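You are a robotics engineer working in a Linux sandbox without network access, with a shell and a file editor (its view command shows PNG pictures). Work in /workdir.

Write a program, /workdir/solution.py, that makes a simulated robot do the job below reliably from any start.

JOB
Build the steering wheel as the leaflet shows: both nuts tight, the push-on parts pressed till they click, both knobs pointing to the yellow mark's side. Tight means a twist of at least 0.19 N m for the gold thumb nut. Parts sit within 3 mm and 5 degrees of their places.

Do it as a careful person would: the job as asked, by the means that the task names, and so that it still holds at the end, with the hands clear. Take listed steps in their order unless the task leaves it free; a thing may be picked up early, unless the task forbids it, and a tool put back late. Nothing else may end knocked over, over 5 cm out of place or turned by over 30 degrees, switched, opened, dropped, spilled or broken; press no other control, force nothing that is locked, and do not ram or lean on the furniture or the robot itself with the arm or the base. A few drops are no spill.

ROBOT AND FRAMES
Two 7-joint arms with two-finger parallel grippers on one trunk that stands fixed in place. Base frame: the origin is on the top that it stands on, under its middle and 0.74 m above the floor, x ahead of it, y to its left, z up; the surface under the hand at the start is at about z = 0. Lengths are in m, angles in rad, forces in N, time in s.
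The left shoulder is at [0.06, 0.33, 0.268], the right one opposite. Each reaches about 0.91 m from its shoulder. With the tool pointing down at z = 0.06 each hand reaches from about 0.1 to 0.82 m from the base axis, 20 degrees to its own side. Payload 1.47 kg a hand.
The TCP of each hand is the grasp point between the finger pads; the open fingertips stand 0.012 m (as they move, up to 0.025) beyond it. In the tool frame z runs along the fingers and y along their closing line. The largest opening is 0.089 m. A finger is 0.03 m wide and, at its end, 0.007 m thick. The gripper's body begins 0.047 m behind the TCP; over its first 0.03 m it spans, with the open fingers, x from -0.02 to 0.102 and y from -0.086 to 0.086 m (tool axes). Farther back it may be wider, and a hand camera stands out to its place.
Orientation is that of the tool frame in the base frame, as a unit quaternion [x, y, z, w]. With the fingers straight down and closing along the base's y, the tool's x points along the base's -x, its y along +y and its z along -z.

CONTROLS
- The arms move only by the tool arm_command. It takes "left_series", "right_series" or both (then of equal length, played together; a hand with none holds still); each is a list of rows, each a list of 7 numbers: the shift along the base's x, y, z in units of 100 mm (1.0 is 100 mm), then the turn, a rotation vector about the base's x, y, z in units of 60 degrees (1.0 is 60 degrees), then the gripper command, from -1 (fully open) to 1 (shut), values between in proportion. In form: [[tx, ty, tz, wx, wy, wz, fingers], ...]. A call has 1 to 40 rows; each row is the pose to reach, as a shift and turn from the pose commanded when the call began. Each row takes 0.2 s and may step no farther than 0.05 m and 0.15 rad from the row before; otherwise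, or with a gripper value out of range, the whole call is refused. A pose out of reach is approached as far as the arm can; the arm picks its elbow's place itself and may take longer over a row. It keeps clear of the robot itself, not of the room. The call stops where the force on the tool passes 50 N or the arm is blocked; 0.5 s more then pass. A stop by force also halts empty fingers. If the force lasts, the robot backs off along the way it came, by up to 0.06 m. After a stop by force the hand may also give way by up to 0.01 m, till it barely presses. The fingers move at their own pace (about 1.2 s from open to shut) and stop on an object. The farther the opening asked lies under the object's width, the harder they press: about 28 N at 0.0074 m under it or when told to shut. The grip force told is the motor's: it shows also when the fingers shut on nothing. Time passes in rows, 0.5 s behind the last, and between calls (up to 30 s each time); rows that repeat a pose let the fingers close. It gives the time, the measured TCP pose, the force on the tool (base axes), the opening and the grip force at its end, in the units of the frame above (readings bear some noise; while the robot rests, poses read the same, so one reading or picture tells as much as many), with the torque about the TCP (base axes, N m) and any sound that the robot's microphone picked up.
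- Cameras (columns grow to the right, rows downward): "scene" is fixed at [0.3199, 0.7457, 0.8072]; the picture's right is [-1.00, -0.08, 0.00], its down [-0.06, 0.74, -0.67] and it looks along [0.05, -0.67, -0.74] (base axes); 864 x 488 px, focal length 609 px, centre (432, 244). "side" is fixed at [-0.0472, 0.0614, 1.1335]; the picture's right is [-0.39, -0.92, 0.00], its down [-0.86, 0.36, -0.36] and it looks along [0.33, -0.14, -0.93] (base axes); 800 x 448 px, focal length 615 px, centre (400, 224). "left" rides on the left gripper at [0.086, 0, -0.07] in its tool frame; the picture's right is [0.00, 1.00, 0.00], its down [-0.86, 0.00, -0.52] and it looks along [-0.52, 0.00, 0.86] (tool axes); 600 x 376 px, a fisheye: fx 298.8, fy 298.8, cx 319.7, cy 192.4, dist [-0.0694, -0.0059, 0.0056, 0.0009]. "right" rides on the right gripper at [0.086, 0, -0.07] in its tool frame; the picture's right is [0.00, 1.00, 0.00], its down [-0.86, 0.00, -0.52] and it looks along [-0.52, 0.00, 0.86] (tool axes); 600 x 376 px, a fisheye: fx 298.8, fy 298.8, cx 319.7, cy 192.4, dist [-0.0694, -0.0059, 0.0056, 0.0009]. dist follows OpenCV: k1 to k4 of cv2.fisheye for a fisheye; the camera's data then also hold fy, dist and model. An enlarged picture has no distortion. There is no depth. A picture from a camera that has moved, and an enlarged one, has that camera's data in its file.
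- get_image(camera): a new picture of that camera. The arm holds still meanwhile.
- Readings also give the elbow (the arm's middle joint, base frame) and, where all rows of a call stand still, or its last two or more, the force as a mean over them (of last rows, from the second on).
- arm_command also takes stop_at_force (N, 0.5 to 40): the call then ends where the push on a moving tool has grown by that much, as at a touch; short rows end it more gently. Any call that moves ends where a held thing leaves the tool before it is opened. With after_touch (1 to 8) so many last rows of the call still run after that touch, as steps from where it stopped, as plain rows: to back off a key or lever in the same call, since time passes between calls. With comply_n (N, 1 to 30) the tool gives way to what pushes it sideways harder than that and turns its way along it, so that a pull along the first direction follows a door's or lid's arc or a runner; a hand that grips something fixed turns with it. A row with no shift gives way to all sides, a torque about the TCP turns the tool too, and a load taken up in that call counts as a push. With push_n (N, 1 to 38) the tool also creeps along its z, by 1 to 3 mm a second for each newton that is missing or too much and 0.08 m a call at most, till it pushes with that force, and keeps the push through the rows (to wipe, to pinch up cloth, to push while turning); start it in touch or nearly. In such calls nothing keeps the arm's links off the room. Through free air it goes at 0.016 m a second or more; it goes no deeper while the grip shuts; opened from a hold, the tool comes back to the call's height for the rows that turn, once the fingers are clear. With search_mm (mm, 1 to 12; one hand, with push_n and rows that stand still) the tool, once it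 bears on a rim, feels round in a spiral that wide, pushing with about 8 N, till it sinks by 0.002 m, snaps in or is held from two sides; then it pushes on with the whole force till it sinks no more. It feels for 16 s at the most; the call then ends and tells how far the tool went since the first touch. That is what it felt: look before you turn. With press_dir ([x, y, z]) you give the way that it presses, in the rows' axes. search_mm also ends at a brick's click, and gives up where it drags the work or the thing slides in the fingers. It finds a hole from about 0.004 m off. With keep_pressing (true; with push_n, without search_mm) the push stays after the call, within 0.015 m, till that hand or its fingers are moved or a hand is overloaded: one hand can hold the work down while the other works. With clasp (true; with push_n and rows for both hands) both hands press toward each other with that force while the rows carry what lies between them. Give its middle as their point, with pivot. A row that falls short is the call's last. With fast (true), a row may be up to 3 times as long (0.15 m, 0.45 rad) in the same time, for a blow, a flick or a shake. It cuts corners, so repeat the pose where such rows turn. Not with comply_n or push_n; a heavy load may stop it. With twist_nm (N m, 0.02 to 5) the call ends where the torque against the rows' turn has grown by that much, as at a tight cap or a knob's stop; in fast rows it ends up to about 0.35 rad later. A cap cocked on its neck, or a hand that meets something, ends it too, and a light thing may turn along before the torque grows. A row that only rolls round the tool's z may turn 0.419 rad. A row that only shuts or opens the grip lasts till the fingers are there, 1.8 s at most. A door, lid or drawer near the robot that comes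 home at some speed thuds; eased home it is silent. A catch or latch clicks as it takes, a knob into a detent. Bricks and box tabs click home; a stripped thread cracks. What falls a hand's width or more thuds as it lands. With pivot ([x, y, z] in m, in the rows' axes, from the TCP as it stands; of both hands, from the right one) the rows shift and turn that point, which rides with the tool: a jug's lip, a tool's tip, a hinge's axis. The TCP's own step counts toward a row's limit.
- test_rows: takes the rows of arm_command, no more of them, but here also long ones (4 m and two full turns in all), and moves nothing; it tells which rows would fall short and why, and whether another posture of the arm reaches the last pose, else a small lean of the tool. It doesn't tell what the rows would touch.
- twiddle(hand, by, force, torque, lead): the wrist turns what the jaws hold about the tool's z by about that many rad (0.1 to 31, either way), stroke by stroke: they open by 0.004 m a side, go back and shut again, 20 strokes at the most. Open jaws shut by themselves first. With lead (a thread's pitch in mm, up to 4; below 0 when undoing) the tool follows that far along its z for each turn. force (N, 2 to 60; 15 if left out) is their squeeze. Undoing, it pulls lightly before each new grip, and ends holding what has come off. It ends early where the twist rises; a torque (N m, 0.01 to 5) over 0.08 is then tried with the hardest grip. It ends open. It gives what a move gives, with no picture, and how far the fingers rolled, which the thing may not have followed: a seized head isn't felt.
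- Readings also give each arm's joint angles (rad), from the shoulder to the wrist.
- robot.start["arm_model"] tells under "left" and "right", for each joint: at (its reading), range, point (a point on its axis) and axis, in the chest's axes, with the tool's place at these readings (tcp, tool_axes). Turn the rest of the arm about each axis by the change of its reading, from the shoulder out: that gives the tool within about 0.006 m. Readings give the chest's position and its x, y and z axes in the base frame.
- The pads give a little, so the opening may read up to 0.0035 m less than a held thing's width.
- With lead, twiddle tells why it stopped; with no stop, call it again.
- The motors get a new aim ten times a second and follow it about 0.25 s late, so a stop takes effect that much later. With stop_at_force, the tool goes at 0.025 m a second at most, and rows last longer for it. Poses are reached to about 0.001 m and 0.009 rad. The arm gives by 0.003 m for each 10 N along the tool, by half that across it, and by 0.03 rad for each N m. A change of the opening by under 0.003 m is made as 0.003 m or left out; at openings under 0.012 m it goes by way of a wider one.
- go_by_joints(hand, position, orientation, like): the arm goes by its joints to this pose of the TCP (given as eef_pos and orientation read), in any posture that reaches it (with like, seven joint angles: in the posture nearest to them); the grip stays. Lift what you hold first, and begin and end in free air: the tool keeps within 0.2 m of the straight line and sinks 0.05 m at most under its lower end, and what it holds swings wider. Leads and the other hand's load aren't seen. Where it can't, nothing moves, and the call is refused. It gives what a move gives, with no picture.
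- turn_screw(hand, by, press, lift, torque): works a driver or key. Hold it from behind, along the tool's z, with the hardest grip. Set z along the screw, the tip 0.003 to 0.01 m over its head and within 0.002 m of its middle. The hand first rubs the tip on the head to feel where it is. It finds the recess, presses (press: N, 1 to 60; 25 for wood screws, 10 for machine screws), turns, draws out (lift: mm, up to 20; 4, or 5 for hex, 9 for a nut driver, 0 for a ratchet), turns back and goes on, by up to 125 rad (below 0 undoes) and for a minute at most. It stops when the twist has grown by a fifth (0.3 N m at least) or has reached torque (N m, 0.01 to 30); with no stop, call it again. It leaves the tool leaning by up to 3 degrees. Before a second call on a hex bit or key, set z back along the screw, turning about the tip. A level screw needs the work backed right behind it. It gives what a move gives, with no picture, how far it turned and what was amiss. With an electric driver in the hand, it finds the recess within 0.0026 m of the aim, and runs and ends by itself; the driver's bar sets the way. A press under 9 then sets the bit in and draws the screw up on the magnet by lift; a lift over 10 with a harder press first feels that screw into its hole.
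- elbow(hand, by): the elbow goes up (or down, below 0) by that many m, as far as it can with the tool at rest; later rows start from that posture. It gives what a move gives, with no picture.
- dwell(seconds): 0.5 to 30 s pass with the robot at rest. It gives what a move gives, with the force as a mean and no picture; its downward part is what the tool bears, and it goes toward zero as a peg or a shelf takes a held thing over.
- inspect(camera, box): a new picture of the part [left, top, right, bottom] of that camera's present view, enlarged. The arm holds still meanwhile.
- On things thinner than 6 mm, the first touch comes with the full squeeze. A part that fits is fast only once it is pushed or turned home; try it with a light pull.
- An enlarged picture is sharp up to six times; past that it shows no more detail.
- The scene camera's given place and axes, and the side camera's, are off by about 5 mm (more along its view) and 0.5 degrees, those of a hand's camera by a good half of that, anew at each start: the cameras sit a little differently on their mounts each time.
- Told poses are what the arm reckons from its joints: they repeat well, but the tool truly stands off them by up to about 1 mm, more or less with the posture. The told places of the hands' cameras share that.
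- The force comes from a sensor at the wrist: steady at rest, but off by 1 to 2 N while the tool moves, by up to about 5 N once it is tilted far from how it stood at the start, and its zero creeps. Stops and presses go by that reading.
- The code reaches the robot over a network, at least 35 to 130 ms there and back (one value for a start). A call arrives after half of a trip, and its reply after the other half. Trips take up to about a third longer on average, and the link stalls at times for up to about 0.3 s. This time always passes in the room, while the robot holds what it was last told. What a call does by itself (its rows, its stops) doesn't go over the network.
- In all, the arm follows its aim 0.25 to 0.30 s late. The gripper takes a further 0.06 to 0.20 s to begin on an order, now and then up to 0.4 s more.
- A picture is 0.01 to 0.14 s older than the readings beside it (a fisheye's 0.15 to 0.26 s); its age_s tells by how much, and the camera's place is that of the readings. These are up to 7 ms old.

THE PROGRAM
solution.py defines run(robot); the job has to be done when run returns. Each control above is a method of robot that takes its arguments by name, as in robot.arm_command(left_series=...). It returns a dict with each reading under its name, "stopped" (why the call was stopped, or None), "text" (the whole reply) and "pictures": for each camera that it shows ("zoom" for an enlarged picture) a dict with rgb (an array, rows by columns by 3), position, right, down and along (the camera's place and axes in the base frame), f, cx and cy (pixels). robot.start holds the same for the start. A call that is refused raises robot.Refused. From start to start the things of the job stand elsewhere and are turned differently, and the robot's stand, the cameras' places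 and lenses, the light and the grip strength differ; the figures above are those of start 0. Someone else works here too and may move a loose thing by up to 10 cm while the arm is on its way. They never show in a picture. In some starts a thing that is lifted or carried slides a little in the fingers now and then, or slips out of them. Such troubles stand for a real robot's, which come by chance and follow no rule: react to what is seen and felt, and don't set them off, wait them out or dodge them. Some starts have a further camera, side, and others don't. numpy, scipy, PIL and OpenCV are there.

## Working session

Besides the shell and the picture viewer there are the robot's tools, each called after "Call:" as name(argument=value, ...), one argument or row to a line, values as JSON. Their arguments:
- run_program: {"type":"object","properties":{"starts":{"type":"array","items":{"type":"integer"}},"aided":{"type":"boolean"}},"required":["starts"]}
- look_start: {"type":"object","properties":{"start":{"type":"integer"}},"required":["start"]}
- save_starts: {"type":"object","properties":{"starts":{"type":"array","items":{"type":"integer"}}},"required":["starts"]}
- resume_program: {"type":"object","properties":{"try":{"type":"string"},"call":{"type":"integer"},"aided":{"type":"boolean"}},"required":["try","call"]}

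Start 0 reads:
clock: 0.0
left_eef_pos: [0.3774, 0.1049, 0.3748]
left_orientation: [0.0, 1.0, 0.0, 0.0]
left_force: [0.0, 0.0, 0.0]
left_moment: [0.0, 0.0, 0.0]
left_finger_gap: 0.0888
left_gripper_force: 0.0
left_joint angles: [0.859, -0.295, -0.199, 1.915, -0.058, 1.517, -2.47]
left_elbow: [0.044, 0.364, 0.563]
right_eef_pos: [0.3929, -0.2448, 0.2969]
right_orientation: [0.001, 1.0, -0.002, 0.001]
right_force: [0.0, 0.0, 0.0]
right_moment: [0.0, 0.0, 0.0]
right_finger_gap: 0.0888
right_gripper_force: 0.0
right_joint angles: [1.306, -0.721, -0.775, 2.255, -0.489, 1.463, -2.412]
right_elbow: [0.052, -0.4991, 0.513]
chest position: [-0.0001, 0.0, 0.268]
chest axes: [[1.0, -0.0004, 0.0], [0.0004, 1.0, 0.0], [0.0, 0.0, 1.0]]
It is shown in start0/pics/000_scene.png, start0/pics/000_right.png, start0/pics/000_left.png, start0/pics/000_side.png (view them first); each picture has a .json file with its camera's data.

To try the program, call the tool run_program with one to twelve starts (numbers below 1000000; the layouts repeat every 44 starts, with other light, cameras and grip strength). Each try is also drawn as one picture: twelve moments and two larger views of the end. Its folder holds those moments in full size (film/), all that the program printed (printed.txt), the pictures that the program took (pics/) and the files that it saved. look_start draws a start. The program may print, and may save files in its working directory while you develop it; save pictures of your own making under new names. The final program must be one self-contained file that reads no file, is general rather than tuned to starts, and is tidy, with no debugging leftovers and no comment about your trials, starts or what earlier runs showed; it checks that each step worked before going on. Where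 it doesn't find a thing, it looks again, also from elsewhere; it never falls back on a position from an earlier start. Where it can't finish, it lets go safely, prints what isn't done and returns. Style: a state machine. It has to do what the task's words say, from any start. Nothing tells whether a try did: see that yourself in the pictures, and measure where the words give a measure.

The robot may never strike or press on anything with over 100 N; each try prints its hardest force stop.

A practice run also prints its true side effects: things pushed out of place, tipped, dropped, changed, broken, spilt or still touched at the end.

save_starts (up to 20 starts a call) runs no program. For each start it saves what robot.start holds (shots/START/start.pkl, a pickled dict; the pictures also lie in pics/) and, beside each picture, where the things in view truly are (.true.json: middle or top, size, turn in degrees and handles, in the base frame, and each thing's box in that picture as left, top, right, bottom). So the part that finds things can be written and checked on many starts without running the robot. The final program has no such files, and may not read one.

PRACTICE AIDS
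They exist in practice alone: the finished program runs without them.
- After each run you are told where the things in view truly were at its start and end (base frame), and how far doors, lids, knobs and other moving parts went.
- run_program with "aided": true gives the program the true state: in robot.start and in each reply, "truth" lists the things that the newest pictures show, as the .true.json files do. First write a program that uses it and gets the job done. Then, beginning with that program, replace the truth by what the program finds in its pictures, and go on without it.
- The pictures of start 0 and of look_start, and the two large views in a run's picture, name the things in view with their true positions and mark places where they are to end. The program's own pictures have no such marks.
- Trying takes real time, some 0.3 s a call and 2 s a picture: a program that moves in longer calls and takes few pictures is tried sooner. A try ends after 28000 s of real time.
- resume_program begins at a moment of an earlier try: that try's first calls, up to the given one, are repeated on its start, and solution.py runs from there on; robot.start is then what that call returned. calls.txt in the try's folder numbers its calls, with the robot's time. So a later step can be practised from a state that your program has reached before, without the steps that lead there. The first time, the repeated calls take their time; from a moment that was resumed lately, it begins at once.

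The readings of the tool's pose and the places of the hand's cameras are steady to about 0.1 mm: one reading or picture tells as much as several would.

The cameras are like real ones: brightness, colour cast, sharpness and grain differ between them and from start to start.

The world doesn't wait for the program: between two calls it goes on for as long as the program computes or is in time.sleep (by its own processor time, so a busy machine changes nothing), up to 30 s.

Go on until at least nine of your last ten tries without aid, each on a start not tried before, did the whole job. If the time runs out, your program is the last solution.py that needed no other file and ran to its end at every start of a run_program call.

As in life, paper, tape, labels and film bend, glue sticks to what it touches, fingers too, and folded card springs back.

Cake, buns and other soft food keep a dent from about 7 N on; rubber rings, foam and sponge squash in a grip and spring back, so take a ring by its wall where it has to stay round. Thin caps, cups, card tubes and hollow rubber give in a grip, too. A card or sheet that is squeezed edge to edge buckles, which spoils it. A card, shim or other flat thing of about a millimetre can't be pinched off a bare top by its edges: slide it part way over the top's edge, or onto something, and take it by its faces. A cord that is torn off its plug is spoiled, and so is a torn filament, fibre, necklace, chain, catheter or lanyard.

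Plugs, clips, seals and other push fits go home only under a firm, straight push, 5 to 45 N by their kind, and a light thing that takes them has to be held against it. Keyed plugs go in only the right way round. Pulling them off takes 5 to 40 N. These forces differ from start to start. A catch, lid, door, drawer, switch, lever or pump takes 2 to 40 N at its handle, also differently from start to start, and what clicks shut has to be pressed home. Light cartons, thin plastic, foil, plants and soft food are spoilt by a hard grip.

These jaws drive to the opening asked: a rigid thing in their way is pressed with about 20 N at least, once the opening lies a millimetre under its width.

```bash
cd /workdir; ls -laR . | head -50; cat start0/pics/*.json; nproc; free -g; python3 -c "import cv2, scipy, numpy; print(cv2.__version__, scipy.__version__, numpy.__version__)"; pip list 2>/dev/null
```

```text
.:
total 16
drwxr-xr-x  4 agent agent 4096 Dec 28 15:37 .
drwxr-xr-x 22 root  root  4096 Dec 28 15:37 ..
drwxr-xr-x  2 agent agent 4096 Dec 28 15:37 pics
drwxr-xr-x  3 agent agent 4096 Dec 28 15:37 start0

./pics:
total 8
drwxr-xr-x 2 agent agent 4096 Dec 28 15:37 .
drwxr-xr-x 4 agent agent 4096 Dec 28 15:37 ..

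./start0:
total 12
drwxr-xr-x 3 agent agent 4096 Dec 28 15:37 .
drwxr-xr-x 4 agent agent 4096 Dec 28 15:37 ..
drwxr-xr-x 2 agent agent 4096 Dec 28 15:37 pics

./start0/pics:
total 1808
drwxr-xr-x 2 agent agent   4096 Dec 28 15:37 .
drwxr-xr-x 3 agent agent   4096 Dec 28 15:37 ..
-rw-r--r-- 1 agent agent    271 Jan  1  1970 000_left.json
-rw-r--r-- 1 agent agent 290128 Jan  1  1970 000_left.png
-rw-r--r-- 1 agent agent    273 Jan  1  1970 000_right.json
-rw-r--r-- 1 agent agent 364737 Jan  1  1970 000_right.png
-rw-r--r-- 1 agent agent    198 Jan  1  1970 000_scene.json
-rw-r--r-- 1 agent agent 660812 Jan  1  1970 000_scene.png
-rw-r--r-- 1 agent agent    200 Jan  1  1970 000_side.json
-rw-r--r-- 1 agent agent 502568 Jan  1  1970 000_side.png
{"position": [0.291, 0.1041, 0.446], "right": [-0.0002, 1.0, 0.0014], "down": [0.8551, -0.0006, 0.5185], "along": [0.5185, 0.0013, -0.8551], "f": 298.8, "cx": 319.7, "cy": 192.4, "fy": 298.8, "dist": [-0.0694, -0.0059, 0.0056, 0.0009], "model": "fisheye", "age_s": 0.204}{"position": [0.3073, -0.2447, 0.3657], "right": [0.0002, 1.0, -0.0025], "down": [0.8538, 0.0011, 0.5207], "along": [0.5207, -0.0022, -0.8538], "f": 298.8, "cx": 319.7, "cy": 192.4, "fy": 298.8, "dist": [-0.0694, -0.0059, 0.0056, 0.0009], "model": "fisheye", "age_s": 0.21}{"position": [0.3199, 0.7457, 0.8072], "right": [-0.9967, -0.0816, 0.0], "down": [-0.0607, 0.7407, -0.6691], "along": [0.0546, -0.6669, -0.7432], "f": 609.3, "cx": 432.0, "cy": 244.0, "age_s": 0.08}{"position": [-0.0472, 0.0614, 1.1335], "right": [-0.3892, -0.9212, 0.0], "down": [-0.8598, 0.3633, -0.3589], "along": [0.3306, -0.1397, -0.9334], "f": 615.4, "cx": 400.0, "cy": 224.0, "age_s": 0.038}2
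               total        used        free      shared  buff/cache   available
Mem:               3           0           3           0           0           3
Swap:              0           0           0
4.12.0 1.16.1 2.3.5
```

View /workdir/start0/pics/000_scene.png

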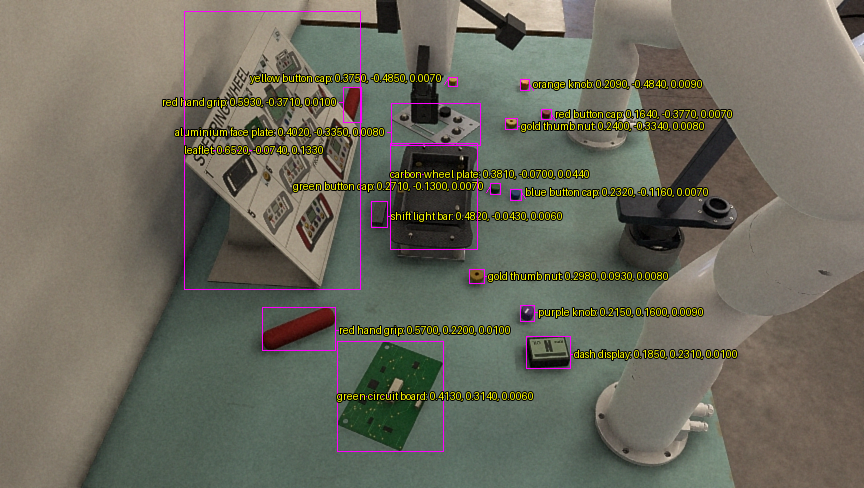

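View /workdir/start0/pics/000_right.png

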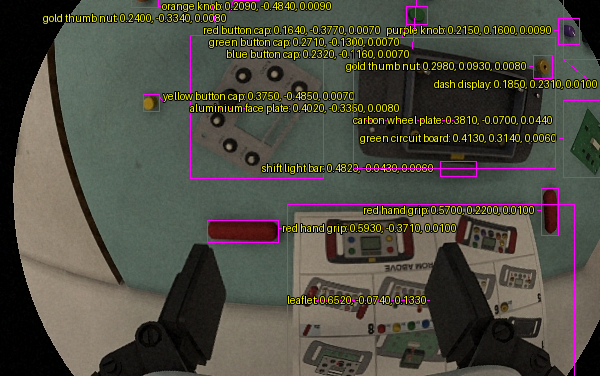

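View /workdir/start0/pics/000_left.png

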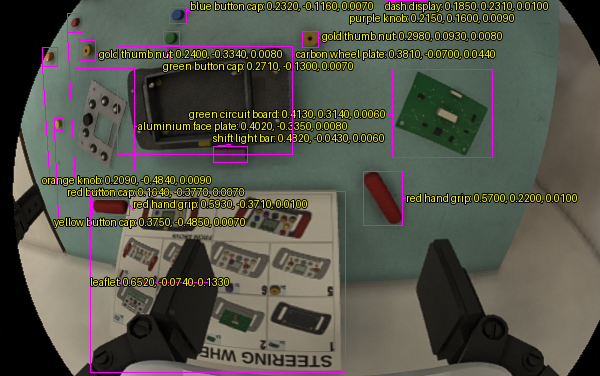

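View /workdir/start0/pics/000_side.png

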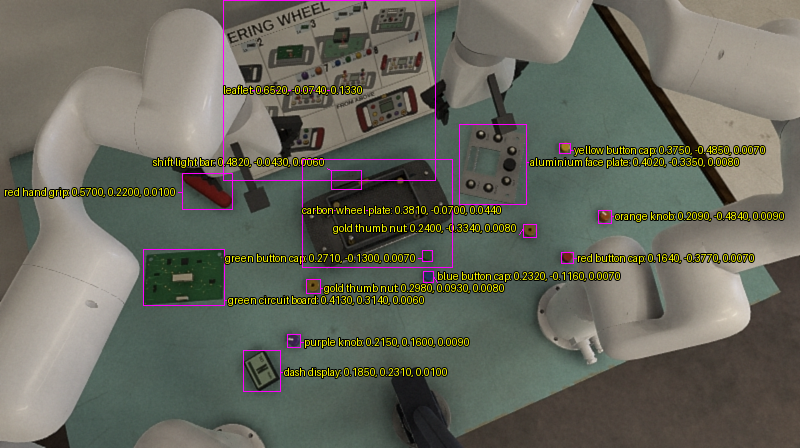

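Call:
save_starts(
  starts=[0,1,2,3,4,5,6,7,8,9,10,11,12,13,14,15,16,17,18,19],
)

```text
shots/0: start.pkl, pics/000_scene.true.json, pics/000_right.true.json, pics/000_left.true.json, pics/000_side.true.json
shots/1: start.pkl, pics/000_scene.true.json, pics/000_right.true.json, pics/000_left.true.json, pics/000_side.true.json
shots/2: start.pkl, pics/000_scene.true.json, pics/000_right.true.json, pics/000_left.true.json, pics/000_side.true.json
shots/3: start.pkl, pics/000_scene.true.json, pics/000_right.true.json, pics/000_left.true.json, pics/000_side.true.json
shots/4: start.pkl, pics/000_scene.true.json, pics/000_right.true.json, pics/000_left.true.json, pics/000_side.true.json
shots/5: start.pkl, pics/000_scene.true.json, pics/000_right.true.json, pics/000_left.true.json, pics/000_side.true.json
shots/6: start.pkl, pics/000_scene.true.json, pics/000_right.true.json, pics/000_left.true.json, pics/000_side.true.json
shots/7: start.pkl, pics/000_scene.true.json, pics/000_right.true.json, pics/000_left.true.json, pics/000_side.true.json
shots/8: start.pkl, pics/000_scene.true.json, pics/000_right.true.json, pics/000_left.true.json, pics/000_side.true.json
shots/9: start.pkl, pics/000_scene.true.json, pics/000_right.true.json, pics/000_left.true.json, pics/000_side.true.json
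shots/10: start.pkl, pics/000_scene.true.json, pics/000_right.true.json, pics/000_left.true.json, pics/000_side.true.json
shots/11: start.pkl, pics/000_scene.true.json, pics/000_right.true.json, pics/000_left.true.json, pics/000_side.true.json
shots/12: start.pkl, pics/000_scene.true.json, pics/000_right.true.json, pics/000_left.true.json, pics/000_side.true.json
shots/13: start.pkl, pics/000_scene.true.json, pics/000_right.true.json, pics/000_left.true.json, pics/000_side.true.json
shots/14: start.pkl, pics/000_scene.true.json, pics/000_right.true.json, pics/000_left.true.json, pics/000_side.true.json
shots/15: start.pkl, pics/000_scene.true.json, pics/000_right.true.json, pics/000_left.true.json, pics/000_side.true.json
shots/16: start.pkl, pics/000_scene.true.json, pics/000_right.true.json, pics/000_left.true.json, pics/000_side.true.json
shots/17: start.pkl, pics/000_scene.true.json, pics/000_right.true.json, pics/000_left.true.json, pics/000_side.true.json
shots/18: start.pkl, pics/000_scene.true.json, pics/000_right.true.json, pics/000_left.true.json, pics/000_side.true.json
shots/19: start.pkl, pics/000_scene.true.json, pics/000_right.true.json, pics/000_left.true.json, pics/000_side.true.json
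```

Call:
save_starts(
  starts=[20,21,22,23,24,25,26,27,28,29,30,31,32,33],
)

```text
shots/20: start.pkl, pics/000_scene.true.json, pics/000_right.true.json, pics/000_left.true.json, pics/000_side.true.json
shots/21: start.pkl, pics/000_scene.true.json, pics/000_right.true.json, pics/000_left.true.json, pics/000_side.true.json
shots/22: start.pkl, pics/000_scene.true.json, pics/000_right.true.json, pics/000_left.true.json, pics/000_side.true.json
shots/23: start.pkl, pics/000_scene.true.json, pics/000_right.true.json, pics/000_left.true.json, pics/000_side.true.json
shots/24: start.pkl, pics/000_scene.true.json, pics/000_right.true.json, pics/000_left.true.json, pics/000_side.true.json
shots/25: start.pkl, pics/000_scene.true.json, pics/000_right.true.json, pics/000_left.true.json, pics/000_side.true.json
shots/26: start.pkl, pics/000_scene.true.json, pics/000_right.true.json, pics/000_left.true.json, pics/000_side.true.json
shots/27: start.pkl, pics/000_scene.true.json, pics/000_right.true.json, pics/000_left.true.json, pics/000_side.true.json
shots/28: start.pkl, pics/000_scene.true.json, pics/000_right.true.json, pics/000_left.true.json, pics/000_side.true.json
shots/29: start.pkl, pics/000_scene.true.json, pics/000_right.true.json, pics/000_left.true.json, pics/000_side.true.json
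shots/30: start.pkl, pics/000_scene.true.json, pics/000_right.true.json, pics/000_left.true.json, pics/000_side.true.json
shots/31: start.pkl, pics/000_scene.true.json, pics/000_right.true.json, pics/000_left.true.json, pics/000_side.true.json
shots/32: start.pkl, pics/000_scene.true.json, pics/000_right.true.json, pics/000_left.true.json, pics/000_side.true.json
shots/33: start.pkl, pics/000_scene.true.json, pics/000_right.true.json, pics/000_left.true.json, pics/000_side.true.json
```

```bash
cd /workdir; mkdir -p v; cat > lib0.py <<'E'
import json,glob,pickle,numpy as np
def truth(s):
    d={}
    for f in glob.glob(f'/workdir/shots/{s}/pics/*.true.json'):
        cnt={}
        for t in json.load(open(f))['things']:
            key=(t['name'],tuple(t['centre']))
            d[key]=t
    return list(d.values())
E
python3 -c "
from lib0 import *
for s in range(34):
    T=truth(s)
    d=pickle.load(open(f'shots/{s}/start.pkl','rb'))
    print(s,len(T),list(d['pictures']),d['left_eef_pos'],d['right_eef_pos'],d['chest position'],d['pictures']['scene']['position'])
    if s<8:
      for t in sorted(T,key=lambda t:t['name']): print('    ',t['name'],t['centre'],t['size'],t['yaw'],t['tilt'],t['foot_top_z'])
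"
python3 -c "
import cv2,numpy as np
for k in range(3):
    ims=[cv2.imread(f'shots/{s}/pics/000_scene.png') for s in range(k*6,k*6+6)]
    ims=[cv2.resize(i,(864,488)) for i in ims]
    cv2.imwrite(f'v/sc{k}.png',np.vstack([np.hstack(ims[i*2:i*2+2]) for i in range(3)]))
"
```

```text
0 16 ['scene', 'right', 'left', 'side'] [0.3774, 0.1049, 0.3748] [0.3929, -0.2448, 0.2969] [-0.0001, 0.0, 0.268] [0.3199 0.7457 0.8072]
     aluminium face plate [0.402, -0.335, 0.008] [0.162, 0.112, 0.016] -35.0 0 [0.0, 0.016]
     blue button cap [0.232, -0.116, 0.007] [0.019, 0.019, 0.013] -101.0 0 [0.0, 0.013]
     carbon wheel plate [0.381, -0.07, 0.044] [0.266, 0.139, 0.063] -90.0 0 [0.012, 0.075]
     dash display [0.185, 0.231, 0.01] [0.058, 0.042, 0.02] 9.0 0 [0.0, 0.02]
     gold thumb nut [0.298, 0.093, 0.008] [0.023, 0.022, 0.015] 76.0 0 [0.0, 0.015]
     gold thumb nut [0.24, -0.334, 0.008] [0.023, 0.022, 0.015] 11.0 0 [0.0, 0.015]
     green button cap [0.271, -0.13, 0.007] [0.019, 0.019, 0.013] 101.0 0 [0.0, 0.013]
     green circuit board [0.413, 0.314, 0.006] [0.15, 0.1, 0.012] 72.0 0 [0.0, 0.012]
     leaflet [0.652, -0.074, 0.133] [0.42, 0.193, 0.265] -89.0 0 [0.0, 0.265]
     orange knob [0.209, -0.484, 0.009] [0.02, 0.02, 0.018] -69.0 0 [0.0, 0.018]
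     purple knob [0.215, 0.16, 0.009] [0.02, 0.02, 0.018] -30.0 0 [0.0, 0.018]
     red button cap [0.164, -0.377, 0.007] [0.019, 0.019, 0.013] 44.0 0 [0.0, 0.013]
     red hand grip [0.57, 0.22, 0.01] [0.029, 0.116, 0.02] 123.0 0 [0.0, 0.02]
     red hand grip [0.593, -0.371, 0.01] [0.029, 0.116, 0.02] 0.0 0 [0.0, 0.02]
     shift light bar [0.482, -0.043, 0.006] [0.056, 0.011, 0.02] 89.0 90 [0.0, 0.011]
     yellow button cap [0.375, -0.485, 0.007] [0.019, 0.019, 0.013] 113.0 0 [0.0, 0.013]
1 16 ['scene', 'right', 'left', 'side'] [0.4147, 0.205, 0.294] [0.3721, -0.1218, 0.3237] [0.0001, -0.0001, 0.268] [0.0154 0.8418 0.7029]
     aluminium face plate [0.434, -0.313, 0.008] [0.162, 0.112, 0.016] 103.0 0 [0.0, 0.016]
     blue button cap [0.312, -0.326, 0.007] [0.019, 0.019, 0.013] 138.0 0 [0.0, 0.013]
     carbon wheel plate [0.381, -0.07, 0.044] [0.266, 0.139, 0.063] -90.0 0 [0.012, 0.075]
     dash display [0.455, 0.158, 0.01] [0.058, 0.042, 0.02] -78.0 0 [0.0, 0.02]
     gold thumb nut [0.364, 0.188, 0.008] [0.023, 0.022, 0.015] -109.0 0 [0.0, 0.015]
     gold thumb nut [0.254, -0.176, 0.008] [0.023, 0.022, 0.015] 161.0 0 [0.0, 0.015]
     green button cap [0.16, -0.144, 0.007] [0.019, 0.019, 0.013] -32.0 0 [0.0, 0.013]
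     green circuit board [0.227, 0.193, 0.006] [0.15, 0.1, 0.012] 68.0 0 [0.0, 0.012]
     leaflet [0.67, -0.061, 0.133] [0.42, 0.193, 0.265] -90.0 0 [0.0, 0.265]
     orange knob [0.172, -0.263, 0.009] [0.02, 0.02, 0.018] -6.0 0 [0.0, 0.018]
     purple knob [0.492, -0.007, 0.009] [0.02, 0.02, 0.018] 22.0 0 [0.0, 0.018]
     red button cap [0.304, -0.237, 0.007] [0.019, 0.019, 0.013] 123.0 0 [0.0, 0.013]
     red hand grip [0.589, 0.355, 0.01] [0.029, 0.116, 0.02] 149.0 0 [0.0, 0.02]
     red hand grip [0.569, -0.38, 0.01] [0.029, 0.116, 0.02] 38.0 0 [0.0, 0.02]
     shift light bar [0.366, 0.254, 0.006] [0.056, 0.011, 0.02] 172.0 90 [0.0, 0.011]
     yellow button cap [0.452, -0.465, 0.007] [0.019, 0.019, 0.013] -147.0 0 [0.0, 0.013]
2 16 ['scene', 'right', 'left', 'side'] [0.4483, 0.3608, 0.2874] [0.4619, -0.0305, 0.2784] [0.0002, -0.0001, 0.268] [ 0.2234 -1.0664  1.0137]
     aluminium face plate [0.431, -0.269, 0.008] [0.162, 0.112, 0.016] -99.0 0 [0.0, 0.016]
     blue button cap [0.314, -0.339, 0.007] [0.019, 0.019, 0.013] -92.0 0 [0.0, 0.013]
     carbon wheel plate [0.381, -0.02, 0.044] [0.266, 0.139, 0.063] -90.0 0 [0.012, 0.075]
     dash display [0.351, 0.187, 0.01] [0.058, 0.042, 0.02] 120.0 0 [0.0, 0.02]
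     gold thumb nut [0.226, 0.128, 0.008] [0.023, 0.022, 0.015] -175.0 0 [0.0, 0.015]
     gold thumb nut [0.2, -0.115, 0.008] [0.023, 0.022, 0.015] -133.0 0 [0.0, 0.015]
     green button cap [0.284, -0.229, 0.007] [0.019, 0.019, 0.013] 120.0 0 [0.0, 0.013]
     green circuit board [0.218, 0.244, 0.006] [0.15, 0.1, 0.012] 95.0 0 [0.0, 0.012]
     leaflet [0.632, -0.081, 0.133] [0.42, 0.193, 0.265] -94.0 0 [0.0, 0.265]
     orange knob [0.257, -0.312, 0.009] [0.02, 0.02, 0.018] -71.0 0 [0.0, 0.018]
     purple knob [0.456, 0.291, 0.009] [0.02, 0.02, 0.018] 136.0 0 [0.0, 0.018]
     red button cap [0.135, -0.204, 0.007] [0.019, 0.019, 0.013] 37.0 0 [0.0, 0.013]
     red hand grip [0.501, 0.423, 0.01] [0.029, 0.116, 0.02] -118.0 0 [0.0, 0.02]
     red hand grip [0.53, -0.391, 0.01] [0.029, 0.116, 0.02] 0.0 0 [0.0, 0.02]
     shift light bar [0.635, 0.288, 0.006] [0.056, 0.011, 0.02] 157.0 90 [0.0, 0.011]
     yellow button cap [0.185, 0.1, 0.007] [0.019, 0.019, 0.013] 107.0 0 [0.0, 0.013]
3 16 ['scene', 'right', 'left', 'side'] [0.364, 0.1436, 0.3576] [0.3701, -0.1272, 0.3256] [-0.0, -0.0001, 0.268] [-0.1303 -1.107   0.8341]
     aluminium face plate [0.427, -0.375, 0.008] [0.162, 0.112, 0.016] -105.0 0 [0.0, 0.016]
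     blue button cap [0.308, -0.248, 0.007] [0.019, 0.019, 0.013] -24.0 0 [0.0, 0.013]
     carbon wheel plate [0.381, -0.07, 0.044] [0.266, 0.139, 0.063] -90.0 0 [0.012, 0.075]
     dash display [0.535, 0.256, 0.01] [0.058, 0.042, 0.02] -158.0 0 [0.0, 0.02]
     gold thumb nut [0.192, -0.255, 0.008] [0.023, 0.022, 0.015] -107.0 0 [0.0, 0.015]
     gold thumb nut [0.261, -0.162, 0.008] [0.023, 0.022, 0.015] 77.0 0 [0.0, 0.015]
     green button cap [0.075, -0.423, 0.007] [0.019, 0.019, 0.013] 1.0 0 [0.0, 0.013]
     green circuit board [0.376, 0.195, 0.006] [0.15, 0.1, 0.012] 16.0 0 [0.0, 0.012]
     leaflet [0.681, -0.074, 0.133] [0.42, 0.193, 0.265] -91.0 0 [0.0, 0.265]
     orange knob [0.354, -0.248, 0.009] [0.02, 0.02, 0.018] 114.0 0 [0.0, 0.018]
     purple knob [0.379, 0.375, 0.009] [0.02, 0.02, 0.018] -80.0 0 [0.0, 0.018]
     red button cap [0.305, -0.318, 0.007] [0.019, 0.019, 0.013] -30.0 0 [0.0, 0.013]
     red hand grip [0.517, 0.133, 0.01] [0.029, 0.116, 0.02] -21.0 0 [0.0, 0.02]
     red hand grip [0.583, -0.388, 0.01] [0.029, 0.116, 0.02] 157.0 0 [0.0, 0.02]
     shift light bar [0.652, 0.241, 0.006] [0.056, 0.011, 0.02] -107.0 90 [0.0, 0.011]
     yellow button cap [0.182, -0.188, 0.007] [0.019, 0.019, 0.013] 59.0 0 [0.0, 0.013]
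4 16 ['scene', 'right', 'left', 'side'] [0.3559, 0.1636, 0.3318] [0.3643, -0.1435, 0.3178] [0.0, 0.0002, 0.2682] [ 0.1037 -0.1617  1.189 ]
     aluminium face plate [0.417, -0.524, 0.008] [0.162, 0.112, 0.016] 152.0 0 [0.0, 0.016]
     blue button cap [0.484, -0.318, 0.007] [0.019, 0.019, 0.013] 23.0 0 [0.0, 0.013]
     carbon wheel plate [0.331, -0.07, 0.044] [0.266, 0.139, 0.063] -90.0 0 [0.012, 0.075]
     dash display [0.404, 0.177, 0.01] [0.058, 0.042, 0.02] -132.0 0 [0.0, 0.02]
     gold thumb nut [0.139, -0.253, 0.008] [0.023, 0.022, 0.015] 95.0 0 [0.0, 0.015]
     gold thumb nut [0.267, -0.314, 0.008] [0.023, 0.022, 0.015] 66.0 0 [0.0, 0.015]
     green button cap [0.49, -0.186, 0.007] [0.019, 0.019, 0.013] -11.0 0 [0.0, 0.013]
     green circuit board [0.231, 0.288, 0.006] [0.15, 0.1, 0.012] 1.0 0 [0.0, 0.012]
     leaflet [0.633, -0.054, 0.133] [0.42, 0.193, 0.265] -89.0 0 [0.0, 0.265]
     orange knob [0.67, -0.416, 0.009] [0.02, 0.02, 0.018] -110.0 0 [0.0, 0.018]
     purple knob [0.53, 0.342, 0.009] [0.02, 0.02, 0.018] 23.0 0 [0.0, 0.018]
     red button cap [0.234, -0.174, 0.007] [0.019, 0.019, 0.013] 77.0 0 [0.0, 0.013]
     red hand grip [0.376, 0.432, 0.01] [0.029, 0.116, 0.02] 78.0 0 [0.0, 0.02]
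     red hand grip [0.433, -0.256, 0.01] [0.029, 0.116, 0.02] 78.0 0 [0.0, 0.02]
     shift light bar [0.266, 0.153, 0.006] [0.056, 0.011, 0.02] -166.0 90 [0.0, 0.011]
     yellow button cap [0.229, -0.136, 0.007] [0.019, 0.019, 0.013] -109.0 0 [0.0, 0.013]
5 15 ['scene', 'right', 'left', 'side'] [0.3638, 0.286, 0.3386] [0.3185, -0.0304, 0.3813] [0.0002, -0.0, 0.268] [ 0.2223 -1.0407  0.8504]
     aluminium face plate [0.488, -0.244, 0.008] [0.162, 0.112, 0.016] 92.0 0 [0.0, 0.016]
     blue button cap [0.673, -0.184, 0.007] [0.019, 0.019, 0.013] 30.0 0 [0.0, 0.013]
     carbon wheel plate [0.381, 0.08, 0.044] [0.266, 0.139, 0.063] -90.0 0 [0.012, 0.075]
     dash display [0.375, 0.488, 0.01] [0.058, 0.042, 0.02] -115.0 0 [0.0, 0.02]
     gold thumb nut [0.224, 0.149, 0.008] [0.023, 0.022, 0.015] 10.0 0 [0.0, 0.015]
     gold thumb nut [0.277, -0.134, 0.008] [0.023, 0.022, 0.015] -1.0 0 [0.0, 0.015]
     green button cap [0.293, -0.206, 0.007] [0.019, 0.019, 0.013] -23.0 0 [0.0, 0.013]
     green circuit board [0.33, 0.331, 0.006] [0.15, 0.1, 0.012] 11.0 0 [0.0, 0.012]
     orange knob [0.669, -0.299, 0.009] [0.02, 0.02, 0.018] -105.0 0 [0.0, 0.018]
     purple knob [0.454, 0.44, 0.009] [0.02, 0.02, 0.018] -134.0 0 [0.0, 0.018]
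     red button cap [0.333, -0.192, 0.007] [0.019, 0.019, 0.013] 81.0 0 [0.0, 0.013]
     red hand grip [0.48, 0.322, 0.01] [0.029, 0.116, 0.02] 164.0 0 [0.0, 0.02]
     red hand grip [0.357, -0.314, 0.01] [0.029, 0.116, 0.02] 37.0 0 [0.0, 0.02]
     shift light bar [0.571, 0.472, 0.006] [0.056, 0.011, 0.02] 22.0 90 [0.0, 0.011]
     yellow button cap [0.362, -0.125, 0.007] [0.019, 0.019, 0.013] 16.0 0 [0.0, 0.013]
6 16 ['scene', 'right', 'left', 'side'] [0.3731, 0.2745, 0.3582] [0.3868, -0.0621, 0.2876] [0.0001, 0.0001, 0.268] [-0.0097 -0.6738  0.7072]
     aluminium face plate [0.64, -0.299, 0.008] [0.162, 0.112, 0.016] -84.0 0 [0.0, 0.016]
     blue button cap [0.469, -0.206, 0.007] [0.019, 0.019, 0.013] 142.0 0 [0.0, 0.013]
     carbon wheel plate [0.382, 0.03, 0.044] [0.266, 0.139, 0.063] -90.0 0 [0.012, 0.075]
     dash display [0.258, 0.139, 0.01] [0.058, 0.042, 0.02] 114.0 0 [0.0, 0.02]
     gold thumb nut [0.478, 0.236, 0.008] [0.023, 0.022, 0.015] -44.0 0 [0.0, 0.015]
     gold thumb nut [0.324, -0.18, 0.008] [0.023, 0.022, 0.015] -97.0 0 [0.0, 0.015]
     green button cap [0.427, -0.178, 0.007] [0.019, 0.019, 0.013] 81.0 0 [0.0, 0.013]
     green circuit board [0.381, 0.467, 0.006] [0.15, 0.1, 0.012] 47.0 0 [0.0, 0.012]
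     leaflet [0.649, 0.026, 0.133] [0.42, 0.193, 0.265] -89.0 0 [0.0, 0.265]
     orange knob [0.478, -0.263, 0.009] [0.02, 0.02, 0.018] -43.0 0 [0.0, 0.018]
     purple knob [0.621, 0.36, 0.009] [0.02, 0.02, 0.018] 4.0 0 [0.0, 0.018]
     red button cap [0.321, -0.385, 0.007] [0.019, 0.019, 0.013] -148.0 0 [0.0, 0.013]
     red hand grip [0.225, 0.341, 0.01] [0.029, 0.116, 0.02] 168.0 0 [0.0, 0.02]
     red hand grip [0.214, -0.123, 0.01] [0.029, 0.116, 0.02] -52.0 0 [0.0, 0.02]
     shift light bar [0.587, 0.294, 0.006] [0.056, 0.011, 0.02] -52.0 90 [0.0, 0.011]
     yellow button cap [0.433, -0.423, 0.007] [0.019, 0.019, 0.013] -63.0 0 [0.0, 0.013]
7 16 ['scene', 'right', 'left', 'side'] [0.4185, 0.1969, 0.2857] [0.4184, -0.1976, 0.2824] [-0.0001, 0.0001, 0.268] [ 0.6663 -0.9913  0.7177]
     aluminium face plate [0.618, -0.272, 0.008] [0.162, 0.112, 0.016] -110.0 0 [0.0, 0.016]
     blue button cap [0.346, -0.417, 0.007] [0.019, 0.019, 0.013] -176.0 0 [0.0, 0.013]
     carbon wheel plate [0.39, -0.133, 0.044] [0.266, 0.139, 0.063] -45.0 0 [0.012, 0.075]
     dash display [0.448, -0.003, 0.01] [0.058, 0.042, 0.02] -114.0 0 [0.0, 0.02]
     gold thumb nut [0.243, 0.019, 0.008] [0.023, 0.022, 0.015] -86.0 0 [0.0, 0.015]
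     gold thumb nut [0.265, -0.213, 0.008] [0.023, 0.022, 0.015] 76.0 0 [0.0, 0.015]
     green button cap [0.384, -0.325, 0.007] [0.019, 0.019, 0.013] -51.0 0 [0.0, 0.013]
     green circuit board [0.257, 0.126, 0.006] [0.15, 0.1, 0.012] 136.0 0 [0.0, 0.012]
     leaflet [0.575, 0.108, 0.133] [0.42, 0.193, 0.265] -46.0 0 [0.0, 0.265]
     orange knob [0.837, -0.191, 0.009] [0.02, 0.02, 0.018] 142.0 0 [0.0, 0.018]
     purple knob [0.123, -0.048, 0.009] [0.02, 0.02, 0.018] -114.0 0 [0.0, 0.018]
     red button cap [0.487, -0.564, 0.007] [0.019, 0.019, 0.013] -135.0 0 [0.0, 0.013]
     red hand grip [0.073, 0.184, 0.01] [0.029, 0.116, 0.02] 100.0 0 [0.0, 0.02]
     red hand grip [0.755, -0.455, 0.01] [0.029, 0.116, 0.02] 49.0 0 [0.0, 0.02]
     shift light bar [0.321, 0.239, 0.006] [0.056, 0.011, 0.02] -145.0 90 [0.0, 0.011]
     yellow button cap [0.209, -0.122, 0.007] [0.019, 0.019, 0.013] 2.0 0 [0.0, 0.013]
8 16 ['scene', 'right', 'left', 'side'] [0.4019, 0.2799, 0.3288] [0.4967, -0.0894, 0.3299] [0.0001, -0.0001, 0.2681] [ 0.0444 -0.8401  0.7366]
9 16 ['scene', 'right', 'left', 'side'] [0.3526, 0.3493, 0.3249] [0.4945, -0.0258, 0.2939] [-0.0, -0.0, 0.268] [0.0232 0.1527 1.1856]
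10 16 ['scene', 'right', 'left', 'side'] [0.378, 0.2669, 0.3382] [0.3667, -0.1368, 0.3597] [-0.0, -0.0, 0.268] [ 0.6056 -0.8891  0.7654]
11 16 ['scene', 'right', 'left', 'side'] [0.3699, 0.3774, 0.3363] [0.4623, -0.0274, 0.3792] [-0.0001, 0.0001, 0.268] [0.1399 0.8966 0.8675]
12 16 ['scene', 'right', 'left', 'side'] [0.4302, 0.409, 0.2834] [0.4621, -0.0301, 0.3458] [0.0001, -0.0, 0.2679] [ 0.1863 -0.7393  0.7801]
13 16 ['scene', 'right', 'left', 'side'] [0.3502, 0.4032, 0.3515] [0.3829, 0.0781, 0.3778] [0.0, -0.0, 0.268] [-0.147   0.5687  0.9298]
14 16 ['scene', 'right', 'left', 'side'] [0.3654, 0.1402, 0.3633] [0.3572, -0.1601, 0.3741] [0.0, 0.0001, 0.2681] [0.2032 0.9107 0.3596]
15 16 ['scene', 'right', 'left', 'side'] [0.3598, 0.4088, 0.3748] [0.5075, -0.0269, 0.2723] [0.0001, 0.0001, 0.2679] [ 0.4697 -0.6968  0.6668]
16 16 ['scene', 'right', 'left', 'side'] [0.4277, 0.1765, 0.2985] [0.3591, -0.1568, 0.3229] [0.0, -0.0001, 0.2679] [ 0.6075 -0.8197  0.7627]
17 16 ['scene', 'right', 'left', 'side'] [0.381, 0.2617, 0.2874] [0.3767, -0.1071, 0.3359] [-0.0001, 0.0002, 0.2679] [ 0.3048 -0.9702  0.455 ]
18 16 ['scene', 'right', 'left', 'side'] [0.3589, 0.1563, 0.3462] [0.4355, -0.2325, 0.357] [0.0001, 0.0001, 0.268] [ 0.2696 -0.9655  0.7234]
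19 16 ['scene', 'right', 'left', 'side'] [0.376, 0.2698, 0.3208] [0.4861, -0.0649, 0.2763] [0.0002, 0.0002, 0.2681] [-0.0023 -0.0063  1.1939]
20 16 ['scene', 'right', 'left', 'side'] [0.3612, 0.2905, 0.3191] [0.3185, -0.0337, 0.3653] [0.0001, -0.0002, 0.268] [ 0.1213 -0.687   0.7767]
21 16 ['scene', 'right', 'left', 'side'] [0.3639, 0.3908, 0.3307] [0.3895, 0.0421, 0.3445] [-0.0, -0.0001, 0.268] [ 0.4498 -0.6083  0.883 ]
22 16 ['scene', 'right', 'left', 'side'] [0.3653, 0.1423, 0.3461] [0.3727, -0.1208, 0.2967] [0.0, 0.0002, 0.2682] [ 0.5133 -1.04    1.2331]
23 16 ['scene', 'right', 'left', 'side'] [0.4299, 0.1704, 0.2881] [0.3524, -0.1714, 0.3554] [-0.0, 0.0001, 0.2679] [ 0.239  -1.0132  0.7084]
24 16 ['scene', 'right', 'left', 'side'] [0.4349, 0.3101, 0.2776] [0.4326, -0.1624, 0.285] [0.0001, 0.0001, 0.2679] [-0.2959 -0.7962  1.0797]
25 16 ['scene', 'right', 'left', 'side'] [0.3218, 0.3976, 0.3749] [0.4621, -0.0228, 0.3375] [0.0001, -0.0001, 0.268] [0.0791 0.1185 1.1786]
26 16 ['scene', 'right', 'left', 'side'] [0.351, 0.1733, 0.3243] [0.3643, -0.1435, 0.3466] [0.0001, 0.0001, 0.268] [ 0.0783 -0.9357  0.6893]
27 16 ['scene', 'right', 'left', 'side'] [0.3641, 0.1437, 0.3693] [0.3523, -0.1721, 0.3635] [-0.0001, 0.0001, 0.2677] [ 0.2333 -0.7972  0.7834]
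28 16 ['scene', 'right', 'left', 'side'] [0.3687, 0.132, 0.3373] [0.4246, -0.1843, 0.3055] [0.0001, -0.0001, 0.2679] [-0.0963 -0.0116  0.785 ]
29 16 ['scene', 'right', 'left', 'side'] [0.3806, 0.0912, 0.3787] [0.3702, -0.2776, 0.3335] [-0.0001, -0.0001, 0.2679] [ 0.2599 -1.0093  0.6964]
30 16 ['scene', 'right', 'left', 'side'] [0.3817, 0.2612, 0.337] [0.4493, -0.1109, 0.286] [0.0001, 0.0, 0.2681] [ 0.2586 -0.7634  0.8312]
31 16 ['scene', 'right', 'left', 'side'] [0.3518, 0.1732, 0.3712] [0.3776, -0.1024, 0.3476] [-0.0, -0.0001, 0.2679] [ 0.2179 -0.8842  0.7806]
32 16 ['scene', 'right', 'left', 'side'] [0.4307, 0.1689, 0.2729] [0.4215, -0.1907, 0.3131] [0.0, -0.0003, 0.2681] [ 0.5531 -0.9825  0.6949]
33 16 ['scene', 'right', 'left', 'side'] [0.4525, 0.4545, 0.2782] [0.4617, 0.0294, 0.3064] [-0.0002, 0.0, 0.2679] [ 0.6172 -0.4759  0.9545]
```

View /workdir/v/sc0.png

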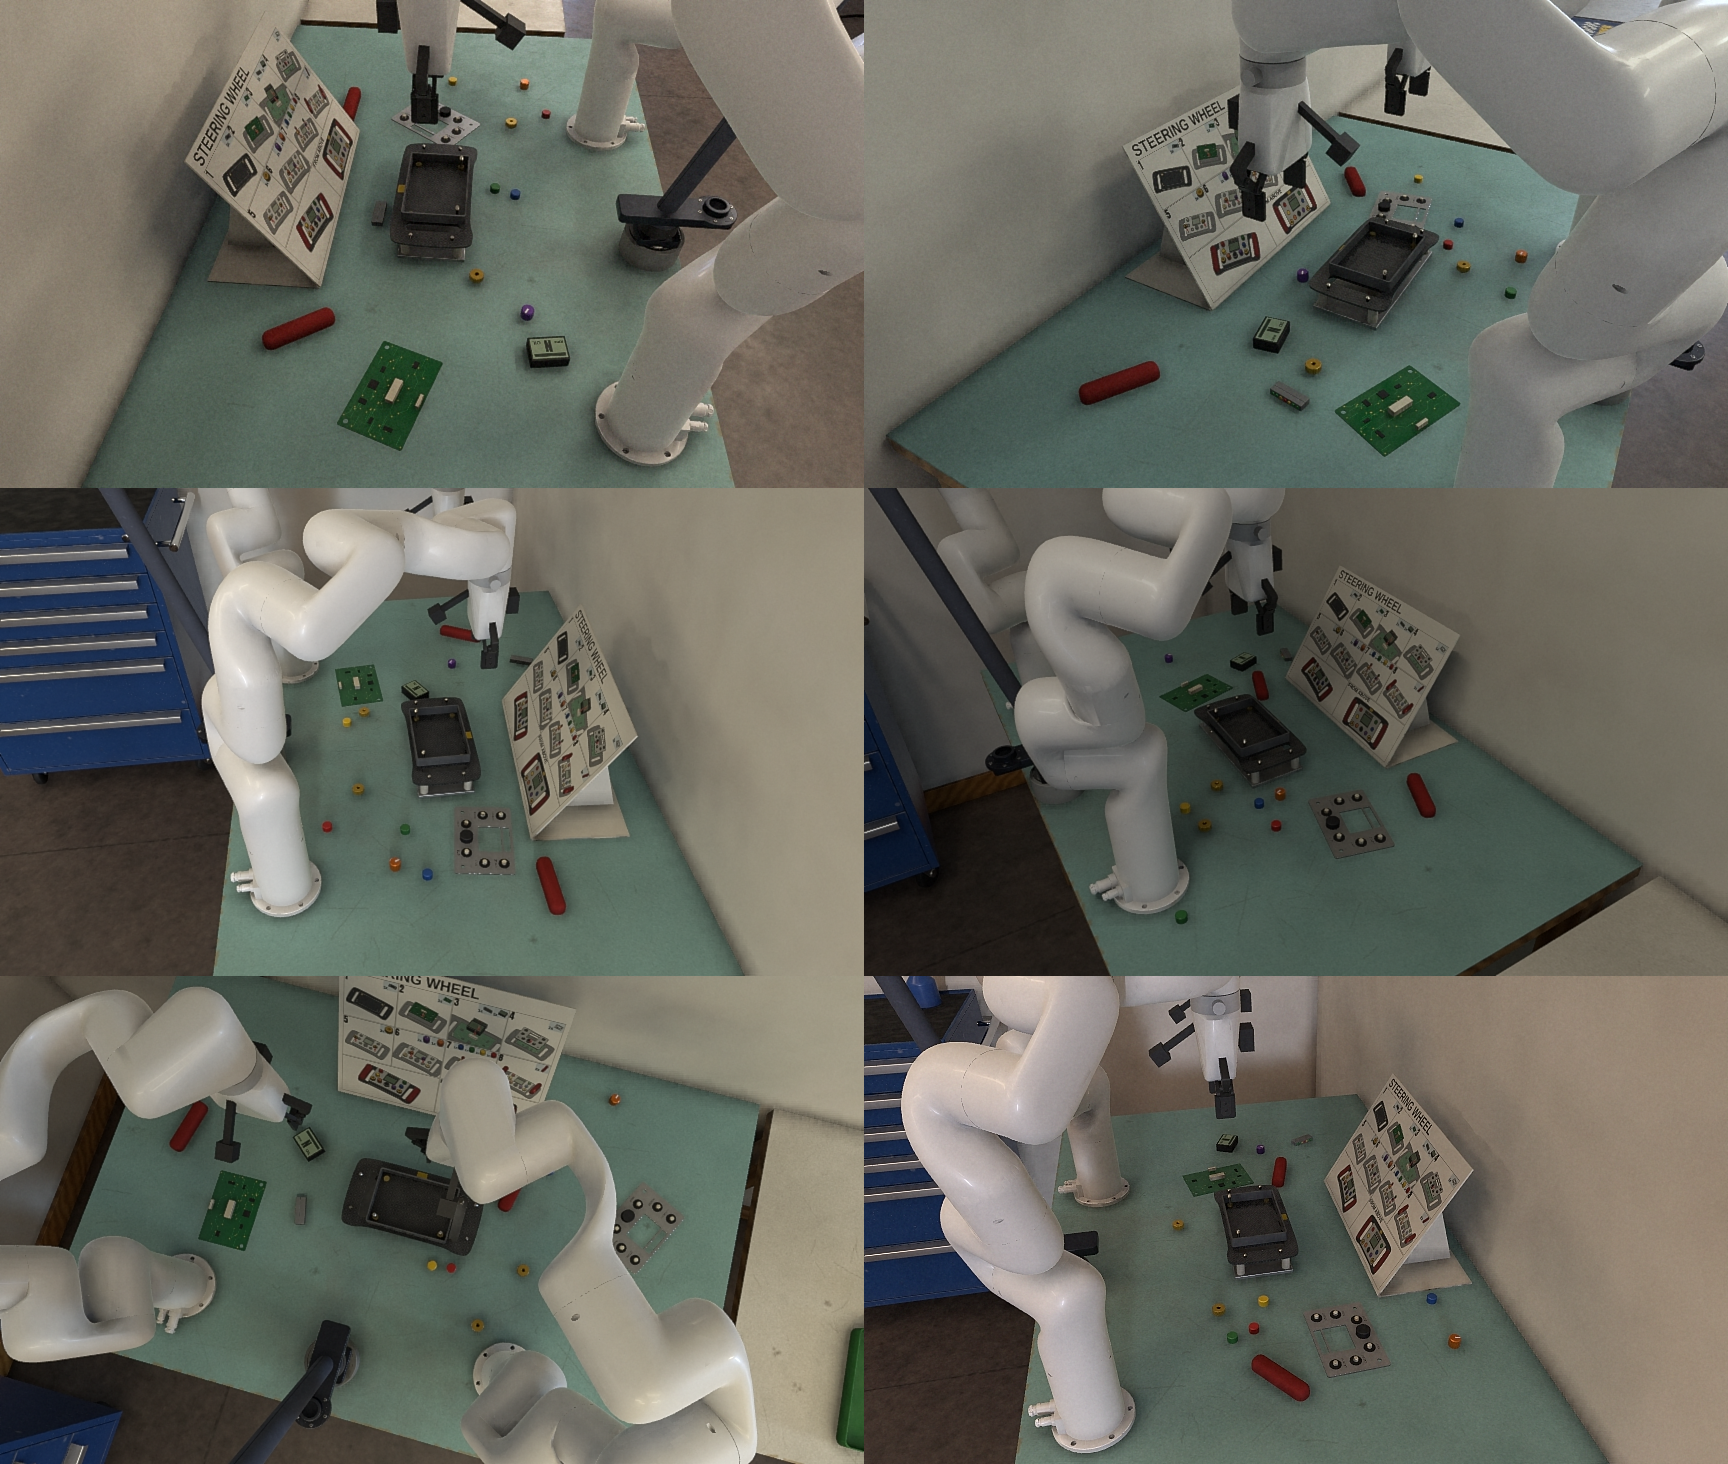

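```bash
cd /workdir; python3 -c "
from lib0 import *
import cv2
ims=[]
for s in range(34):
    T=truth(s)
    w=[t for t in T if 'carbon' in t['name']][0]; l=[t for t in T if 'leaflet' in t['name']]
    print(s,w['centre'],w['yaw'],w['size'],[ (x['centre'],x['yaw']) for x in l], set((t['name'],t['tilt']) for t in T if t['tilt']!=0))
    im=np.full((330,440,3),255,np.uint8)
    P=lambda x,y:(int(220-y*280),int(290-x*280))
    col={'green c':(0,128,0),'alu':(150,150,150),'dash':(0,0,0),'shift':(90,90,90),'gold':(0,160,200),'orange':(0,128,255),'purple':(200,0,150),'red b':(0,0,255),'yellow':(0,230,230),'green b':(0,200,0),'blue':(255,0,0),'red h':(0,0,150),'carbon':(40,40,40),'leaf':(200,200,255)}
    for sy in(.33,-.33): cv2.circle(im,P(.06,sy),int(.063*280),(180,180,180),-1)
    for t in T:
        c=[v for k,v in col.items() if t['name'].startswith(k)][0]
        a=np.radians(t['yaw']);R=np.array([[np.cos(a),-np.sin(a)],[np.sin(a),np.cos(a)]])
        sz=t['size'] if t['tilt']==0 else [t['size'][0],t['size'][2]]
        pts=[P(*(np.array(t['centre'][:2])+R@np.array([i*sz[0]/2,j*sz[1]/2]))) for i,j in((1,1),(1,-1),(-1,-1),(-1,1))]
        cv2.fillPoly(im,[np.array(pts)],c)
    cv2.putText(im,str(s),(5,20),0,.7,(0,0,0),2);cv2.rectangle(im,(0,0),(439,329),(0,0,0))
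    ims.append(im)
ims+= [np.full((330,440,3),255,np.uint8)]*6
for k in range(2):
  cv2.imwrite(f'v/lay{k}.png',np.vstack([np.hstack(ims[k*20+i*4:k*20+i*4+4]) for i in range(5)]))
"
```

```text
0 [0.381, -0.07, 0.044] -90.0 [0.266, 0.139, 0.063] [([0.652, -0.074, 0.133], -89.0)] {('shift light bar', 90)}
1 [0.381, -0.07, 0.044] -90.0 [0.266, 0.139, 0.063] [([0.67, -0.061, 0.133], -90.0)] {('shift light bar', 90)}
2 [0.381, -0.02, 0.044] -90.0 [0.266, 0.139, 0.063] [([0.632, -0.081, 0.133], -94.0)] {('shift light bar', 90)}
3 [0.381, -0.07, 0.044] -90.0 [0.266, 0.139, 0.063] [([0.681, -0.074, 0.133], -91.0)] {('shift light bar', 90)}
4 [0.331, -0.07, 0.044] -90.0 [0.266, 0.139, 0.063] [([0.633, -0.054, 0.133], -89.0)] {('shift light bar', 90)}
5 [0.381, 0.08, 0.044] -90.0 [0.266, 0.139, 0.063] [] {('shift light bar', 90)}
6 [0.382, 0.03, 0.044] -90.0 [0.266, 0.139, 0.063] [([0.649, 0.026, 0.133], -89.0)] {('shift light bar', 90)}
7 [0.39, -0.133, 0.044] -45.0 [0.266, 0.139, 0.063] [([0.575, 0.108, 0.133], -46.0)] {('shift light bar', 90)}
8 [0.381, -0.07, 0.044] -90.0 [0.266, 0.139, 0.063] [([0.672, -0.083, 0.133], -90.0)] {('shift light bar', 90)}
9 [0.331, 0.13, 0.044] -90.0 [0.266, 0.139, 0.063] [([0.62, 0.065, 0.133], -89.0)] {('shift light bar', 90)}
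10 [0.381, -0.02, 0.044] -90.0 [0.266, 0.139, 0.063] [([0.672, -0.017, 0.133], -91.0)] {('shift light bar', 90)}
11 [0.381, 0.13, 0.044] -90.0 [0.266, 0.139, 0.063] [([0.677, 0.125, 0.133], -89.0)] {('shift light bar', 90)}
12 [0.381, 0.03, 0.044] -90.0 [0.266, 0.139, 0.063] [([0.665, 0.032, 0.133], -91.0)] {('shift light bar', 90)}
13 [0.381, 0.08, 0.044] -90.0 [0.266, 0.139, 0.063] [([0.658, 0.053, 0.133], -86.0)] {('shift light bar', 90)}
14 [0.381, -0.07, 0.044] -90.0 [0.266, 0.139, 0.063] [([0.653, -0.022, 0.133], -97.0)] {('shift light bar', 90)}
15 [0.381, 0.13, 0.044] -90.0 [0.266, 0.139, 0.063] [([0.666, 0.1, 0.133], -92.0)] {('shift light bar', 90)}
16 [0.381, -0.07, 0.044] -90.0 [0.266, 0.139, 0.063] [([0.685, -0.07, 0.133], -90.0)] {('shift light bar', 90)}
17 [0.382, 0.03, 0.044] -90.0 [0.266, 0.139, 0.063] [([0.663, 0.084, 0.133], -89.0)] {('shift light bar', 90)}
18 [0.381, -0.07, 0.044] -90.0 [0.266, 0.139, 0.063] [([0.67, -0.156, 0.133], -89.0)] {('shift light bar', 90)}
19 [0.381, -0.02, 0.044] -90.0 [0.266, 0.139, 0.063] [([0.647, -0.093, 0.133], -96.0)] {('shift light bar', 90)}
20 [0.381, 0.03, 0.044] -90.0 [0.266, 0.139, 0.063] [([0.678, 0.074, 0.133], -89.0)] {('shift light bar', 90)}
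21 [0.332, 0.08, 0.044] -90.0 [0.266, 0.139, 0.063] [([0.618, 0.159, 0.133], -93.0)] {('shift light bar', 90)}
22 [0.381, -0.07, 0.044] -90.0 [0.266, 0.139, 0.063] [([0.647, 0.047, 0.133], -88.0)] {('shift light bar', 90)}
23 [0.381, -0.07, 0.044] -90.0 [0.266, 0.139, 0.063] [([0.671, -0.094, 0.133], -92.0)] {('shift light bar', 90)}
24 [0.382, 0.03, 0.044] -90.0 [0.266, 0.139, 0.063] [([0.651, 0.014, 0.133], -96.0)] {('shift light bar', 90)}
25 [0.381, 0.03, 0.044] -90.0 [0.266, 0.139, 0.063] [([0.659, 0.147, 0.133], -88.0)] {('shift light bar', 90)}
26 [0.381, -0.07, 0.044] -90.0 [0.266, 0.139, 0.063] [([0.649, -0.128, 0.133], -88.0)] {('shift light bar', 90)}
27 [0.331, -0.07, 0.044] -90.0 [0.266, 0.139, 0.063] [([0.631, -0.085, 0.133], -89.0)] {('shift light bar', 90)}
28 [0.381, -0.17, 0.044] -90.0 [0.266, 0.139, 0.063] [([0.669, -0.126, 0.133], -92.0)] {('shift light bar', 90)}
29 [0.331, -0.12, 0.044] -90.0 [0.266, 0.139, 0.063] [([0.576, -0.163, 0.133], -92.0)] {('shift light bar', 90)}
30 [0.331, -0.02, 0.044] -90.0 [0.266, 0.139, 0.063] [([0.608, -0.056, 0.133], -91.0)] {('shift light bar', 90)}
31 [0.331, -0.02, 0.044] -90.0 [0.266, 0.139, 0.063] [([0.615, 0.004, 0.133], -86.0)] {('shift light bar', 90)}
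32 [0.331, -0.12, 0.044] -90.0 [0.266, 0.139, 0.063] [([0.633, -0.101, 0.133], -89.0)] {('shift light bar', 90)}
33 [0.382, 0.08, 0.044] -90.0 [0.266, 0.139, 0.063] [([0.676, 0.086, 0.133], -89.0)] {('shift light bar', 90)}
```

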